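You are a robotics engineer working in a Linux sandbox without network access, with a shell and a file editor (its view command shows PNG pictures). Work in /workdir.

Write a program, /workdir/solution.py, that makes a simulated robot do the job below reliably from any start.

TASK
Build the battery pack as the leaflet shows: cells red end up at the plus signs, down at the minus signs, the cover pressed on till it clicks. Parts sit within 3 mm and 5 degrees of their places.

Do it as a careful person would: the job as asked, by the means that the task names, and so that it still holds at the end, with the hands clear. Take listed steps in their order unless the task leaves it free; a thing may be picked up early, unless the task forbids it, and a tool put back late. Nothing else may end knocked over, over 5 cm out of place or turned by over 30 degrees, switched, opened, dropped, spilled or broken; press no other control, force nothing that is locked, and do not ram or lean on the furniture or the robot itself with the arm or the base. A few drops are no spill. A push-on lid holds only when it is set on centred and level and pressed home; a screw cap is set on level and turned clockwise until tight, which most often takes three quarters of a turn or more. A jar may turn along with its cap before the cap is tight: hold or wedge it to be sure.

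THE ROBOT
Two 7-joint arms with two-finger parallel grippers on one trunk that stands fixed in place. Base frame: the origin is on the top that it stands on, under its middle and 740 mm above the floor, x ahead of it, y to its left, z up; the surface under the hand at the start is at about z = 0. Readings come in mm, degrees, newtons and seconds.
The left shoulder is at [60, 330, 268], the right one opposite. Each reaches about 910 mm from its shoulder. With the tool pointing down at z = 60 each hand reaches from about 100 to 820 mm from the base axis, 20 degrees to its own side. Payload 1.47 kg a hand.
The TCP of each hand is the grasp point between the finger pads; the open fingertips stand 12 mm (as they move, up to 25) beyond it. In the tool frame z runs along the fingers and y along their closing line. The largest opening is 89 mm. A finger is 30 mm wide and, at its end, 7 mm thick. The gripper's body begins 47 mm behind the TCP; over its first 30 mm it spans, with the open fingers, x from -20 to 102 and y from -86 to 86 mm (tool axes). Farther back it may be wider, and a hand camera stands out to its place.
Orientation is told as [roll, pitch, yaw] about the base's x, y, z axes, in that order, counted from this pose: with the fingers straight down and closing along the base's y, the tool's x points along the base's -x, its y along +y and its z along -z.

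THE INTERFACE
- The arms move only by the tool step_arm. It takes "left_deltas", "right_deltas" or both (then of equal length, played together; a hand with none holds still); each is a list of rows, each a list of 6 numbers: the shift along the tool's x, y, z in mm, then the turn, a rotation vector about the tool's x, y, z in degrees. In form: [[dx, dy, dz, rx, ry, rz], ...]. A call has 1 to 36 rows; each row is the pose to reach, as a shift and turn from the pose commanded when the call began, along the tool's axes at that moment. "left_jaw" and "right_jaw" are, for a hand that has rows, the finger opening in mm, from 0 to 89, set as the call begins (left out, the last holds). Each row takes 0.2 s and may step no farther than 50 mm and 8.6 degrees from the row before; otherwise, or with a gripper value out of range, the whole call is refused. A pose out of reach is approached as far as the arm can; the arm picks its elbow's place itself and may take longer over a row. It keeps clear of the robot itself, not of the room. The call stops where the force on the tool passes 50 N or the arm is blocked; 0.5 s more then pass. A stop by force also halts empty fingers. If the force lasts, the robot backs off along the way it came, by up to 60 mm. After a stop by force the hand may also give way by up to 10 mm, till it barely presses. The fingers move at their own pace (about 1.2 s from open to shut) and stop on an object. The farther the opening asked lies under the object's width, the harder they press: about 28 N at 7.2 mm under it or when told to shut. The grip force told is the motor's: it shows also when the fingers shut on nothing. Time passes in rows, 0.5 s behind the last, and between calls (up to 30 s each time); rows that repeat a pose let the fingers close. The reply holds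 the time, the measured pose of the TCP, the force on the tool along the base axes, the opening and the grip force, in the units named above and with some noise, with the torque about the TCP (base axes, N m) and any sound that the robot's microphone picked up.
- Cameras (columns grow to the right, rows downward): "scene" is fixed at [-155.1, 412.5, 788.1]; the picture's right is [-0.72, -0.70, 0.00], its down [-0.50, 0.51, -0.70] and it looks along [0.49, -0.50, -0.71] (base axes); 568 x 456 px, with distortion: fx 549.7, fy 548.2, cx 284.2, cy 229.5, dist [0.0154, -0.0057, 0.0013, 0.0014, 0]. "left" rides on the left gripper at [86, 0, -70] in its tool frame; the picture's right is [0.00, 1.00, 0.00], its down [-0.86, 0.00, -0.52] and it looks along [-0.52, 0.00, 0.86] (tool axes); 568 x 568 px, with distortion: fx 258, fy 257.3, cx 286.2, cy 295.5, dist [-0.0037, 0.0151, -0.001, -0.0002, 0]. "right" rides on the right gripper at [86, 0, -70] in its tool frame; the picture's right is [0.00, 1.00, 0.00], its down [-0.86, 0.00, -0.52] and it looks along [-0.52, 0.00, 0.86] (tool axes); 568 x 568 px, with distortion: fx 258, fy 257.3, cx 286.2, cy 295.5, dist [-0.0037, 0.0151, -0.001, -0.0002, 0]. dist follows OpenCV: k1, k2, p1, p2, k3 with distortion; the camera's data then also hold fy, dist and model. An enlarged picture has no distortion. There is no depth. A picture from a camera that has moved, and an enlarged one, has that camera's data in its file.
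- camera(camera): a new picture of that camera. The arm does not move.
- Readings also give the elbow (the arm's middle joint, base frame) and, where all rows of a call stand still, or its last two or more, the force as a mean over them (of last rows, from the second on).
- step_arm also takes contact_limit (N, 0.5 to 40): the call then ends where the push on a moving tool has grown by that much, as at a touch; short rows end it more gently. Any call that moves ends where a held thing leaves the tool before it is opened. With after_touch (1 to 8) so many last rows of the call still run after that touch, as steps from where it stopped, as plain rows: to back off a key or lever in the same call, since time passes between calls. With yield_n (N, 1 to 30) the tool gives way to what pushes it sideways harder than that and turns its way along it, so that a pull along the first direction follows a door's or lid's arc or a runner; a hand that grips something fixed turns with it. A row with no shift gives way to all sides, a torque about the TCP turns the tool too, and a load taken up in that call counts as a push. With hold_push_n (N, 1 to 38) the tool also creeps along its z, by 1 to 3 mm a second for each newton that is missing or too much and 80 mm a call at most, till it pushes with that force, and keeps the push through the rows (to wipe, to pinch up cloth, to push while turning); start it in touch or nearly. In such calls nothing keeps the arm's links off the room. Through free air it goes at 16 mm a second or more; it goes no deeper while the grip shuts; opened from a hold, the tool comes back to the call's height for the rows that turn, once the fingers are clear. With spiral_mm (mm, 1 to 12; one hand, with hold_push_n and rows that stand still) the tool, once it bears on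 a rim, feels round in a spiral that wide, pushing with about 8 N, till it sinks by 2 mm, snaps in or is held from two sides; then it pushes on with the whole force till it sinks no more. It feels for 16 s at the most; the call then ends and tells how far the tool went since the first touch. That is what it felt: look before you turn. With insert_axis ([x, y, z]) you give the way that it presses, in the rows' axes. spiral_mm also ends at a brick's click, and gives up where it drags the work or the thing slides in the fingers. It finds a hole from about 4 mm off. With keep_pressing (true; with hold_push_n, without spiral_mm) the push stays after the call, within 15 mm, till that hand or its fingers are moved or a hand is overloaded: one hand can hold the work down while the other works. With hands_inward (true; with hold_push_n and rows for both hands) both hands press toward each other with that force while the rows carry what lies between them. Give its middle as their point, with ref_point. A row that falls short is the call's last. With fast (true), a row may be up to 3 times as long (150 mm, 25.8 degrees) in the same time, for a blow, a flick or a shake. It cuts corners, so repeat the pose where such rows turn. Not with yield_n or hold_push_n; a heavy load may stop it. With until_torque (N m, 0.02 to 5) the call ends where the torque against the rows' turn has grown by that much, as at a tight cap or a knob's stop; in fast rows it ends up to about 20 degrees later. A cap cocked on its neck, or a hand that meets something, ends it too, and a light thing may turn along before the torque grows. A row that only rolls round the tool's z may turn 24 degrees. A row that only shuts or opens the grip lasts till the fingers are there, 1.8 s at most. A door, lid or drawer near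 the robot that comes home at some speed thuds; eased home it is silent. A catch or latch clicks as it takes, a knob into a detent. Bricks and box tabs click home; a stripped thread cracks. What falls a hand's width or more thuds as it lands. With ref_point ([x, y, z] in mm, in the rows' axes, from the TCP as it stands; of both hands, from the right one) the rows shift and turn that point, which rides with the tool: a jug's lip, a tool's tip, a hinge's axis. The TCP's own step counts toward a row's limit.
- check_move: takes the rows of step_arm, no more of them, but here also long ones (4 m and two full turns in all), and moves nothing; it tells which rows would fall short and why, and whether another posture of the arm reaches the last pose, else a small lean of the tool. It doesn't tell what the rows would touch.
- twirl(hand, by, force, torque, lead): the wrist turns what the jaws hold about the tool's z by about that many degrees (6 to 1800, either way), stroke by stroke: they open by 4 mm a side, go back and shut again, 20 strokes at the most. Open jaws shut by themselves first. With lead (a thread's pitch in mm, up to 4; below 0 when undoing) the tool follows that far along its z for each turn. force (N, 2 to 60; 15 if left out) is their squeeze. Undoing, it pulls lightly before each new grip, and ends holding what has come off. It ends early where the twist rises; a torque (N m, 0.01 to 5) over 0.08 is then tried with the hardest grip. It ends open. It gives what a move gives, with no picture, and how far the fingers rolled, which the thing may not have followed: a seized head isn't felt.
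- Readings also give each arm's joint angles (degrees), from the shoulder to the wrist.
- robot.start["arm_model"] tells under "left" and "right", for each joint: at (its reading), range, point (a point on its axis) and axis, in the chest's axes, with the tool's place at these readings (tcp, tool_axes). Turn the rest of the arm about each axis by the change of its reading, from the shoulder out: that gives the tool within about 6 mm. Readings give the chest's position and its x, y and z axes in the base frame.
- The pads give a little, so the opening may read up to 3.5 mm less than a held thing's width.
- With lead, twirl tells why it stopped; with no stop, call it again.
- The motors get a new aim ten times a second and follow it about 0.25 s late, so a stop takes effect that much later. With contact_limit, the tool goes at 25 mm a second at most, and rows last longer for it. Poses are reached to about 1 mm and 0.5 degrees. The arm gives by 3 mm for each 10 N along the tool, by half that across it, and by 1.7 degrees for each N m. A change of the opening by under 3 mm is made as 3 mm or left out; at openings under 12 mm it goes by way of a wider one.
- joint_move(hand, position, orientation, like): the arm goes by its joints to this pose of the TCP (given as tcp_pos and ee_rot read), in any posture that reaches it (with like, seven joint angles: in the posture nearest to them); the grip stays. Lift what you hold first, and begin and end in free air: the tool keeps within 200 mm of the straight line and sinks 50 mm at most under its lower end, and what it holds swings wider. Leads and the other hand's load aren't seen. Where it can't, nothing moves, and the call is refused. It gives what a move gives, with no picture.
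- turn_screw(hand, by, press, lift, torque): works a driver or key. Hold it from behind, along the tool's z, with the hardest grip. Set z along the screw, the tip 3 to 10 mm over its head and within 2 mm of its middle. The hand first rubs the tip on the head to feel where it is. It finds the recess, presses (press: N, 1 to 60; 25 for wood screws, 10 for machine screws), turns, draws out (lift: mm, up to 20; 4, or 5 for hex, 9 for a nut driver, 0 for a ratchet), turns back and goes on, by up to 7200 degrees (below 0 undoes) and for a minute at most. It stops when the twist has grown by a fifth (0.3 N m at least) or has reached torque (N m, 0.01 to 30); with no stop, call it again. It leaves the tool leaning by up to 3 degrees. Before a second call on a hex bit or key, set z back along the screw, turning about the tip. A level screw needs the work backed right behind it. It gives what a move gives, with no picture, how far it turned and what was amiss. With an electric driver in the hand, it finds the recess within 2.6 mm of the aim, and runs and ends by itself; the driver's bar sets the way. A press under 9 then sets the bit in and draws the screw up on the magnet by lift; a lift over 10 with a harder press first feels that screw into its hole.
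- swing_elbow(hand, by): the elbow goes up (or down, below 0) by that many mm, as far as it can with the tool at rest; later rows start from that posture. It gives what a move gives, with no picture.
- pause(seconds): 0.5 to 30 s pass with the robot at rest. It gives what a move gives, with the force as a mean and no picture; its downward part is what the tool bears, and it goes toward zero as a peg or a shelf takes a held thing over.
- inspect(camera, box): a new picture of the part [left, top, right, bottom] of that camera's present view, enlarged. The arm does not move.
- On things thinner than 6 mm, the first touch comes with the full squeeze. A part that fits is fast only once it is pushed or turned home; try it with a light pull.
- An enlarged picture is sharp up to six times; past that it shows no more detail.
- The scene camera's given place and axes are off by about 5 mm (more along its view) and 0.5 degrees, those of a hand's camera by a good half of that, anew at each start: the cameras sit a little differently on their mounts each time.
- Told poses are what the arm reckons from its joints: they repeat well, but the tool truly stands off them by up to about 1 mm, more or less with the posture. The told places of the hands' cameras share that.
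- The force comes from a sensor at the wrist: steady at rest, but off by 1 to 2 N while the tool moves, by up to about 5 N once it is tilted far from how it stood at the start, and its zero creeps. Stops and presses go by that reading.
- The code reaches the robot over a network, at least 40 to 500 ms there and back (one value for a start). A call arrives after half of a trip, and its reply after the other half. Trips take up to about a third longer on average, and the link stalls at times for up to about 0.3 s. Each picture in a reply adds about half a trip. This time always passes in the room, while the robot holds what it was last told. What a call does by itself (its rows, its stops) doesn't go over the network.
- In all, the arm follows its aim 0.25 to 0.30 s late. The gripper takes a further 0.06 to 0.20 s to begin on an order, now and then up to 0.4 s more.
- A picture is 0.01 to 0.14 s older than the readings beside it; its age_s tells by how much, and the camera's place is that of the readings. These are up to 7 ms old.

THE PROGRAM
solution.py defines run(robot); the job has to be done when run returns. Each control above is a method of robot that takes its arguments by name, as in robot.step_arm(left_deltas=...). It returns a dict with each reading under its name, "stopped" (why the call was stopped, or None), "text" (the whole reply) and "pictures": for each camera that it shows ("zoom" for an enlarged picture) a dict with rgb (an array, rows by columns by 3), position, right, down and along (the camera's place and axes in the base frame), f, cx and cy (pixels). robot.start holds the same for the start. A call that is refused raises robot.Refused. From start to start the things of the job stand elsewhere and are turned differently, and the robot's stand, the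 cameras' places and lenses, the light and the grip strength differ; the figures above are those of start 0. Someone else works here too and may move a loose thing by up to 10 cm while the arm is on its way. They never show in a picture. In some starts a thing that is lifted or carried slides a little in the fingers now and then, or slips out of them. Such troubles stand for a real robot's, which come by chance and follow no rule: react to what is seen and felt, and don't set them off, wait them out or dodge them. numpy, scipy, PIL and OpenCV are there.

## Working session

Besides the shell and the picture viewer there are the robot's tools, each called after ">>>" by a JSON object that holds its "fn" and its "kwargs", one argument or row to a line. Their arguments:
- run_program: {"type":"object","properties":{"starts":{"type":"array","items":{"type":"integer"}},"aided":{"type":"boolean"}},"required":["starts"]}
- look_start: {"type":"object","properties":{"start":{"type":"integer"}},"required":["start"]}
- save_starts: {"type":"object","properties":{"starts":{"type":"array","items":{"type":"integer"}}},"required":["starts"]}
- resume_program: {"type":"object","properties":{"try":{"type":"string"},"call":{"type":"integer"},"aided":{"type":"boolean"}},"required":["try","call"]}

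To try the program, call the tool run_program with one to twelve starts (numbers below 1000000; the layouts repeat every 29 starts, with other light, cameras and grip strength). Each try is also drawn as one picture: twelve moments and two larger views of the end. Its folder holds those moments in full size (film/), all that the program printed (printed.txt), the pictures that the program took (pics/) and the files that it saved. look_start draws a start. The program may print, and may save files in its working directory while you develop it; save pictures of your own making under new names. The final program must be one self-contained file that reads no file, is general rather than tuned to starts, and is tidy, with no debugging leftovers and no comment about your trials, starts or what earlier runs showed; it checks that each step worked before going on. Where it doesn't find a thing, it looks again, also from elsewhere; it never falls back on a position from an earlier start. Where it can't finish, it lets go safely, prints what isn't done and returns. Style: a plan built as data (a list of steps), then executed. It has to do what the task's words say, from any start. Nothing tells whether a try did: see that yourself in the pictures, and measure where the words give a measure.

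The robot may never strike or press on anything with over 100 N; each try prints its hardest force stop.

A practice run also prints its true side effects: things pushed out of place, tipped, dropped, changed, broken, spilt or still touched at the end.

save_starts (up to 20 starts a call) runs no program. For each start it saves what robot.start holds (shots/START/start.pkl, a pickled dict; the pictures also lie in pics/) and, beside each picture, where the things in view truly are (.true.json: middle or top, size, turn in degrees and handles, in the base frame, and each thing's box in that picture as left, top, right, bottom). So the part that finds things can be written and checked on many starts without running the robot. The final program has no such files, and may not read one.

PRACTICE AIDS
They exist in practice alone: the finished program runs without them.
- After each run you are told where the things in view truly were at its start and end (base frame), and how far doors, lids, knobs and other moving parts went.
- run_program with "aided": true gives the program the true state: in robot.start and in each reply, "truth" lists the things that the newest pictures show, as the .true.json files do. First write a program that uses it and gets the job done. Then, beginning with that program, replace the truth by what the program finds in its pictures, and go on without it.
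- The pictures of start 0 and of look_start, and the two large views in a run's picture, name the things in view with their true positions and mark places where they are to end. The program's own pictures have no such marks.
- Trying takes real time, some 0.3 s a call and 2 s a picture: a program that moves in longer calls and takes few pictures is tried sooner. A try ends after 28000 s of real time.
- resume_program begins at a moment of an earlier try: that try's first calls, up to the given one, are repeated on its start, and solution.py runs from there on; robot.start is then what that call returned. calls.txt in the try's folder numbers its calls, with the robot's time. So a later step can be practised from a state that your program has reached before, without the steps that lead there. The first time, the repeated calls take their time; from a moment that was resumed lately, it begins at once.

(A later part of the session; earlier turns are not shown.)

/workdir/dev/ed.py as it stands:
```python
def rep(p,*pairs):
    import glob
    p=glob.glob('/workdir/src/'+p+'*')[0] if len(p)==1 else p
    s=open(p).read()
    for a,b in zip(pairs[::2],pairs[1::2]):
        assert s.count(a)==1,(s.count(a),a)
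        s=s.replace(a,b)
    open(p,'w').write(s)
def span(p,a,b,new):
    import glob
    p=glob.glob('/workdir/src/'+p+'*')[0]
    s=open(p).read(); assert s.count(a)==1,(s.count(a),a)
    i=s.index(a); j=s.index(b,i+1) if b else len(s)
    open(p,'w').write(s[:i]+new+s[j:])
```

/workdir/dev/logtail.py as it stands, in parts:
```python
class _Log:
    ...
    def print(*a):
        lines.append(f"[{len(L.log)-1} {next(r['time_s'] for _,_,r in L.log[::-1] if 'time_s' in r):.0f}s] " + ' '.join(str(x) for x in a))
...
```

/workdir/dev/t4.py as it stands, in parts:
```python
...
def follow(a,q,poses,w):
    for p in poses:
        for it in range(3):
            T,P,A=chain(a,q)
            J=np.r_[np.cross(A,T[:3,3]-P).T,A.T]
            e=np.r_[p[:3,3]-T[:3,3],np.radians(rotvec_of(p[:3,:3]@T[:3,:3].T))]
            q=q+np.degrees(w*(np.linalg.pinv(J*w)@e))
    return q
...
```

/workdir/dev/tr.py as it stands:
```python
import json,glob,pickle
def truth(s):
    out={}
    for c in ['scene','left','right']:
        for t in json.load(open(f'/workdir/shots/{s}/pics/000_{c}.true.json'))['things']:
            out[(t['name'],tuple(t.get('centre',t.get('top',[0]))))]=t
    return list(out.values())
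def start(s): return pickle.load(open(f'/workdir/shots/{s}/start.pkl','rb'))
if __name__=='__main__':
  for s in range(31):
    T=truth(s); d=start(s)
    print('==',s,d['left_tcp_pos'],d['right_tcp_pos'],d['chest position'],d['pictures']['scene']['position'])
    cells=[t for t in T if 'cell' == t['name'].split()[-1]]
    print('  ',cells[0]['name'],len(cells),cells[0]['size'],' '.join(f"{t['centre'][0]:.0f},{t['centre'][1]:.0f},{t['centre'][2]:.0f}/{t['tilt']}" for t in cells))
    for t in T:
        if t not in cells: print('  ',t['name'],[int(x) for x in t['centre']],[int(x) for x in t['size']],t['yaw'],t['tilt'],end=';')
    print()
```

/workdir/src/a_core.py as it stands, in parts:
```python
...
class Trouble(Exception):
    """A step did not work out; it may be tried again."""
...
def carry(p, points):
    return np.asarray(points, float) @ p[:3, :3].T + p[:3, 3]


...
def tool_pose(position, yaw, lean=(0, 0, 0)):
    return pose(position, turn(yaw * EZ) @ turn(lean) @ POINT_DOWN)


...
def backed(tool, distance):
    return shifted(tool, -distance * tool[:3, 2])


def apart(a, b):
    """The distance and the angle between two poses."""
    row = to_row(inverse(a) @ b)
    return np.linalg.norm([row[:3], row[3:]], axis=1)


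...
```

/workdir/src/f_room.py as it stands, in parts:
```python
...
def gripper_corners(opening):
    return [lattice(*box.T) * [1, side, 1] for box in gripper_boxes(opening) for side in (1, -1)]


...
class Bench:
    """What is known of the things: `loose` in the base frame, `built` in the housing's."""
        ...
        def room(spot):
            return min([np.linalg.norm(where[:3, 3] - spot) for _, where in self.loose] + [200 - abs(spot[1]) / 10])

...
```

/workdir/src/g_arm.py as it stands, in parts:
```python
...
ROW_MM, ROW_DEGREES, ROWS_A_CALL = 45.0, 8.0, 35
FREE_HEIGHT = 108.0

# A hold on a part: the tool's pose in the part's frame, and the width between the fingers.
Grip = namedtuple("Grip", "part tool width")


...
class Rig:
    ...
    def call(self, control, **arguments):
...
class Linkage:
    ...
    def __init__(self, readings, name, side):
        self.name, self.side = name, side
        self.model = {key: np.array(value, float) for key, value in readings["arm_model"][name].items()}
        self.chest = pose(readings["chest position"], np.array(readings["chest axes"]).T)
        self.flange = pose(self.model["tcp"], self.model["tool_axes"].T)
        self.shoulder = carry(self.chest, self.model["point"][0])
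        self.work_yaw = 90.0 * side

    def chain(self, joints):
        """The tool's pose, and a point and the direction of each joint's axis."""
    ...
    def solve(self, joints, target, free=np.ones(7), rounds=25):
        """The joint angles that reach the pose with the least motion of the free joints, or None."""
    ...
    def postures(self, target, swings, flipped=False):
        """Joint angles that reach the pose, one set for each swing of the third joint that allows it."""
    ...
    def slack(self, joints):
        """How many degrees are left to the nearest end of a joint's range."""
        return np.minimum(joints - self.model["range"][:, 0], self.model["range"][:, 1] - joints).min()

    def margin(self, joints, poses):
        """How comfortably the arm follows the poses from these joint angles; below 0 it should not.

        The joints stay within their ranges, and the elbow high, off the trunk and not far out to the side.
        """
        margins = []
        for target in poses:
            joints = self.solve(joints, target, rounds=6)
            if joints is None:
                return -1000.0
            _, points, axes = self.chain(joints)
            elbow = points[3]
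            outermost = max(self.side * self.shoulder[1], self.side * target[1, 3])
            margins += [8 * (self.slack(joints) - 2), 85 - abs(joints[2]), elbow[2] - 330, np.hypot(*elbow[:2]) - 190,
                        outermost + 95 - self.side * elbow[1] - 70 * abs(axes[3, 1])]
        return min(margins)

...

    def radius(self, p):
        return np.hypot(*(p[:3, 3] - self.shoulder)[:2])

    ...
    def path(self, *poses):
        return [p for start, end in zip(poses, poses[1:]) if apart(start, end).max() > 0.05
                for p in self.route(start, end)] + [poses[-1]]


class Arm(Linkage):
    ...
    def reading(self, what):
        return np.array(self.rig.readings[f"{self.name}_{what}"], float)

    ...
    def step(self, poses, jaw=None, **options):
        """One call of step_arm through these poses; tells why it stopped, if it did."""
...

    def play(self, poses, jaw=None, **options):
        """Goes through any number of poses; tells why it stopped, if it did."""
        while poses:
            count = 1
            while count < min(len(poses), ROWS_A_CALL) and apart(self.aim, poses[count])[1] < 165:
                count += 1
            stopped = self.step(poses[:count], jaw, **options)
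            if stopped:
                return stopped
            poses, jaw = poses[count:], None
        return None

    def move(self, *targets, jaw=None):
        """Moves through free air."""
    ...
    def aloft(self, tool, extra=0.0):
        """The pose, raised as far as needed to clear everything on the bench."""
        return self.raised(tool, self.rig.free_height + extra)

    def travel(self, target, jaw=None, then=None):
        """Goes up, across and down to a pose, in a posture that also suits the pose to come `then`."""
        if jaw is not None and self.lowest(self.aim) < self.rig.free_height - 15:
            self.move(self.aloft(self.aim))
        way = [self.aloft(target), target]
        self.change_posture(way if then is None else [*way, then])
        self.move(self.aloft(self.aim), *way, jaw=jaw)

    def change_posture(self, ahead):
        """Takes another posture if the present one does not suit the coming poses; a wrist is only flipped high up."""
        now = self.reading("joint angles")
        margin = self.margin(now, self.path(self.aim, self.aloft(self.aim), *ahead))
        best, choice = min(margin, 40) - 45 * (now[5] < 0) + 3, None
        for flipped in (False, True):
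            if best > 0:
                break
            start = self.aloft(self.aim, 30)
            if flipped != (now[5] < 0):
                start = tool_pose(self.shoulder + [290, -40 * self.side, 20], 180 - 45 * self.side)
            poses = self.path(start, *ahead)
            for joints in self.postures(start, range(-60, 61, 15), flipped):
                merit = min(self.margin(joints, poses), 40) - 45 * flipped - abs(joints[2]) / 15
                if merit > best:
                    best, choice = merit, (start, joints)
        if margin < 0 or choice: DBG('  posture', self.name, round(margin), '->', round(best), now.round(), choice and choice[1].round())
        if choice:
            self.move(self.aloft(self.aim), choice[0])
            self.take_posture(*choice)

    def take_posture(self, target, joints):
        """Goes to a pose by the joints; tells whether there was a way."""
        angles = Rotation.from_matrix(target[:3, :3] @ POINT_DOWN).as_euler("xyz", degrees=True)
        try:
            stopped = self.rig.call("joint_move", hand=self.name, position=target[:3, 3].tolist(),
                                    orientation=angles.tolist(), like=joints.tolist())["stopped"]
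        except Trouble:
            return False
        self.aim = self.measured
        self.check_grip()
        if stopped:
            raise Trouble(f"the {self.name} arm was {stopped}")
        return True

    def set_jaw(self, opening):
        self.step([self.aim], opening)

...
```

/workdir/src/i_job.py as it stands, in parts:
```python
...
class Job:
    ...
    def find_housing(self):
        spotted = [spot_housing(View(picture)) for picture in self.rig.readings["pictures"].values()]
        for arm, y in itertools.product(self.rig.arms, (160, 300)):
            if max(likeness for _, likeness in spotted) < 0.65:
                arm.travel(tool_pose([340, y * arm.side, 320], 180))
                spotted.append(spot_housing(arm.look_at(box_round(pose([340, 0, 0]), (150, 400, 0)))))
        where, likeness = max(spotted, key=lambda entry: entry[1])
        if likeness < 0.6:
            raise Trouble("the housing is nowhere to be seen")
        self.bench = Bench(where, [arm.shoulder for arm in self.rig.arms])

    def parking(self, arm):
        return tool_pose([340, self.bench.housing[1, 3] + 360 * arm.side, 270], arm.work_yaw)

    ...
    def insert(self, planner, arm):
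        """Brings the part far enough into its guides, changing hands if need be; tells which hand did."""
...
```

```bash
cd /workdir/dev && python3 - <<'E'
from ed import *
rep('g','''FREE_HEIGHT = 108.0
''','''FREE_HEIGHT = 108.0

# How far a forearm may stray beyond its room to the side; a wall stands close by on the right.
LEEWAY = {"left": 400.0, "right": 8.0}
''','''        self.work_yaw = 90.0 * side

''','''        self.work_yaw, self.side_room = 90.0 * side, side * self.shoulder[1] + 95

''')
span('g','    def margin(self, joints, poses):','    def radius(self, p):','''    def follow(self, joints, poses):
        """The joint angles on the way through the poses, as far as the arm gets."""
        for target in poses:
            joints = self.solve(joints, target, rounds=6)
            if joints is None:
                return
            yield joints

    def overhang(self, joints):
        """How far the forearm stands out beyond its room; folded to its stop, the elbow may swing anywhere."""
        _, points, axes = self.chain(joints)
        folded = joints[3] > self.model["range"][3, 1] - 1.5
        return self.side * points[3, 1] + 62 * max(axes[3, 1], 0) + 250 * folded - self.side_room

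    def comfort(self, joints):
        """Above 0 with the joints within their ranges and the elbow high, off the trunk and within its room."""
        elbow = self.chain(joints)[1][3]
        return min(8 * (self.slack(joints) - 2), 85 - abs(joints[2]), elbow[2] - 330, np.hypot(*elbow[:2]) - 190,
                   -self.overhang(joints))

    def margin(self, joints, poses):
        """The least comfort on the way through the poses."""
        comforts = [self.comfort(passed) for passed in self.follow(joints, poses)]
        return min(comforts) if len(comforts) == len(poses) else -1000.0

    def awkwardness(self, tool):
        """The cost of reaching a pose; infinite where the arm cannot."""
        twist = abs(self.twist(tool))
        if twist > 165 or self.radius(backed(tool, 110)) < 140 + 20 * np.sin(np.radians(twist)):
            return np.inf
        tips = carry(tool, np.concatenate(gripper_corners(20)[:2]))
        if np.linalg.norm(tips - np.clip(tips, [*self.shoulder[:2], 57], self.shoulder), axis=1).min() < 86:
            return np.inf
        best = np.inf
        for cost, swings, flipped in ((0, (0, 30, -30, 60), False), (45, (30, -30, 60), True)):
            for joints in self.postures(tool, swings, flipped):
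                if self.comfort(joints) > 0:
                    best = min(best, cost + 2 * max(24 - self.comfort(joints), 0))
                if best <= cost:
                    return best + max(twist - 130, 0)
        return best + max(twist - 130, 0)

''')
rep('g','''            stopped = self.step(poses[:count], jaw, **options)
''','''            self.keep_elbow_in(poses[:count])
            stopped = self.step(poses[:count], jaw, **options)
''','''    def play(self, poses, jaw=None, **options):''','''    def keep_elbow_in(self, poses):
        """Swings the elbow inward for as long as these poses would take it too far out."""
        for _ in range(4):
            now = self.reading("joint angles")
            limit = max(LEEWAY[self.name], self.overhang(now) + 1)
            if all(self.overhang(joints) < limit for joints in self.follow(now, poses)):
                return
            DBG('  swing', self.name, now.round())
            self.rig.call("swing_elbow", hand=self.name, by=-25 if now[2] > 0 else 50)
        raise Trouble(f"the {self.name} elbow has no room for that move")

    def play(self, poses, jaw=None, **options):''',
'''        self.change_posture(way if then is None else [*way, then])
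''','''        self.change_posture(way if then is None else [*way, then, self.aloft(then, 50)])
''')
span('g','    def change_posture(self, ahead):','    def take_posture','''    def change_posture(self, ahead):
        """Takes another posture, here or above the coming poses, if the present one does not suit them.

        A wrist is only flipped high up in front of the shoulder.
        """
        now = self.reading("joint angles")
        margin = self.margin(now, self.path(self.aim, self.aloft(self.aim), *ahead))
        best, choice = min(margin, 40) - 45 * (now[5] < 0) + 3, None
        here, high = self.aloft(self.aim, 30), tool_pose(self.shoulder + [290, -40 * self.side, 20], 180 - 45 * self.side)
        for flipped in (False, True):
            legs = [(here, here), (self.aloft(self.aim, 55), self.aloft(ahead[0], 55))]
            for start, end in legs if flipped == (now[5] < 0) else [(high, high)]:
                if best > 0:
                    break
                poses = self.path(end, *ahead)
                for joints in self.postures(end, range(-60, 76, 15), flipped):
                    merit = min(self.margin(joints, poses), 40) - 45 * flipped - abs(joints[2]) / 15
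                    if merit > best:
                        best, choice = merit, (start, end, joints)
        if margin < 0 or choice: DBG('  posture', self.name, round(margin), '->', round(best), now.round(), choice and choice[2].round(), choice and choice[0] is not choice[1] and 'far')
        if choice:
            self.move(self.aloft(self.aim), choice[0])
            self.take_posture(*choice[1:])

''')
rep('i','''        self.bench = Bench(where, [arm.shoulder for arm in self.rig.arms])
''','''        self.bench = Bench(where, [arm.shoulder for arm in self.rig.arms])
        for arm in self.rig.arms:
            arm.side_room = max(arm.side_room, arm.side * where[1, 3] + 520)
''')
E
cat cost.py; ls
```

```text
import pickle,sys,glob,collections
for d in sorted(glob.glob('/workdir/runs/'+sys.argv[1])):
    L=pickle.load(open(d+'/log.pkl','rb')); c=collections.Counter(); n=collections.Counter()
    for name,k,r in L[1:]: c[name]+=r['real'][1]-r['real'][0]; n[name]+=1
    print(d[14:],{k:(n[k],round(v)) for k,v in c.items()},'span',round(L[1][2]['real'][0]%1e5),round(L[-1][2]['real'][1]-L[1][2]['real'][0]),'cpu',round(L[-1][2]['real'][2]))
basic.py
build.sh
cal007.pkl
call.py
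cam.py
cost.py
ed.py
el.py
kin.py
lib.py
logtail.py
m2.py
m3.py
mont.py
show.sh
t10.py
t11.py
t12.py
t2.py
t20.py
t21.py
t22.py
t23.py
t3.py
t4.py
t5.py
t6.py
t7.py
t8.py
t9.py
tr.py
x1.py
x2.py
x3.py
x4.py
x5.py
x6.py
```

```bash
cd /workdir/dev && python3 - <<'E'
from ed import *
rep('g','''        self.move(self.aloft(self.aim), *way, jaw=jaw)
''','''        if jaw is not None and abs(jaw - self.opening) > 5 and apart(self.aim, way[0])[0] < 100:
            self.set_jaw(jaw)
        self.move(self.aloft(self.aim), *way, jaw=jaw)
''')
E
python3 - <<'E'
import sys; sys.path.insert(0,'/workdir/dev')
from tr import *
for t in truth(3)[:20]:
    if 'cell' not in t['name'] or t['tilt']: print({k:v for k,v in t.items() if k not in('box',)})
E
nproc
```

```text
{'name': 'green cell', 'centre': [270.0, 235.0, 44.0], 'size': [18.0, 18.0, 65.0], 'yaw': -90.0, 'tilt': 180, 'foot_top_z': [11.0, 76.0]}
{'name': 'green cell', 'centre': [320.0, 310.0, 44.0], 'size': [18.0, 18.0, 65.0], 'yaw': -90.0, 'tilt': 180, 'foot_top_z': [11.0, 76.0]}
{'name': 'green cell', 'centre': [320.0, 210.0, 44.0], 'size': [18.0, 18.0, 65.0], 'yaw': -90.0, 'tilt': 180, 'foot_top_z': [11.0, 76.0]}
{'name': 'green cell', 'centre': [314.0, 87.0, 16.0], 'size': [18.0, 18.0, 65.0], 'yaw': -1.0, 'tilt': 76, 'foot_top_z': [-2.0, 35.0]}
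{'name': 'green cell', 'centre': [370.0, 235.0, 44.0], 'size': [18.0, 18.0, 65.0], 'yaw': -90.0, 'tilt': 180, 'foot_top_z': [11.0, 76.0]}
{'name': 'blue circuit board', 'centre': [443.0, 235.0, 37.0], 'size': [80.0, 4.0, 55.0], 'yaw': -90.0, 'tilt': 0, 'foot_top_z': [9.0, 64.0]}
{'name': 'yellow contact plate', 'centre': [430.0, -333.0, 19.0], 'size': [128.0, 36.0, 4.0], 'yaw': -88.0, 'tilt': 0, 'foot_top_z': [17.0, 21.0]}
{'name': 'red pack cover', 'centre': [246.0, -330.0, 26.0], 'size': [134.0, 58.0, 33.0], 'yaw': 116.0, 'tilt': 0, 'foot_top_z': [9.0, 42.0]}
{'name': 'battery leaflet', 'centre': [599.0, -155.0, 133.0], 'size': [420.0, 193.0, 265.0], 'yaw': -93.0, 'tilt': 0, 'foot_top_z': [0.0, 265.0]}
2
```

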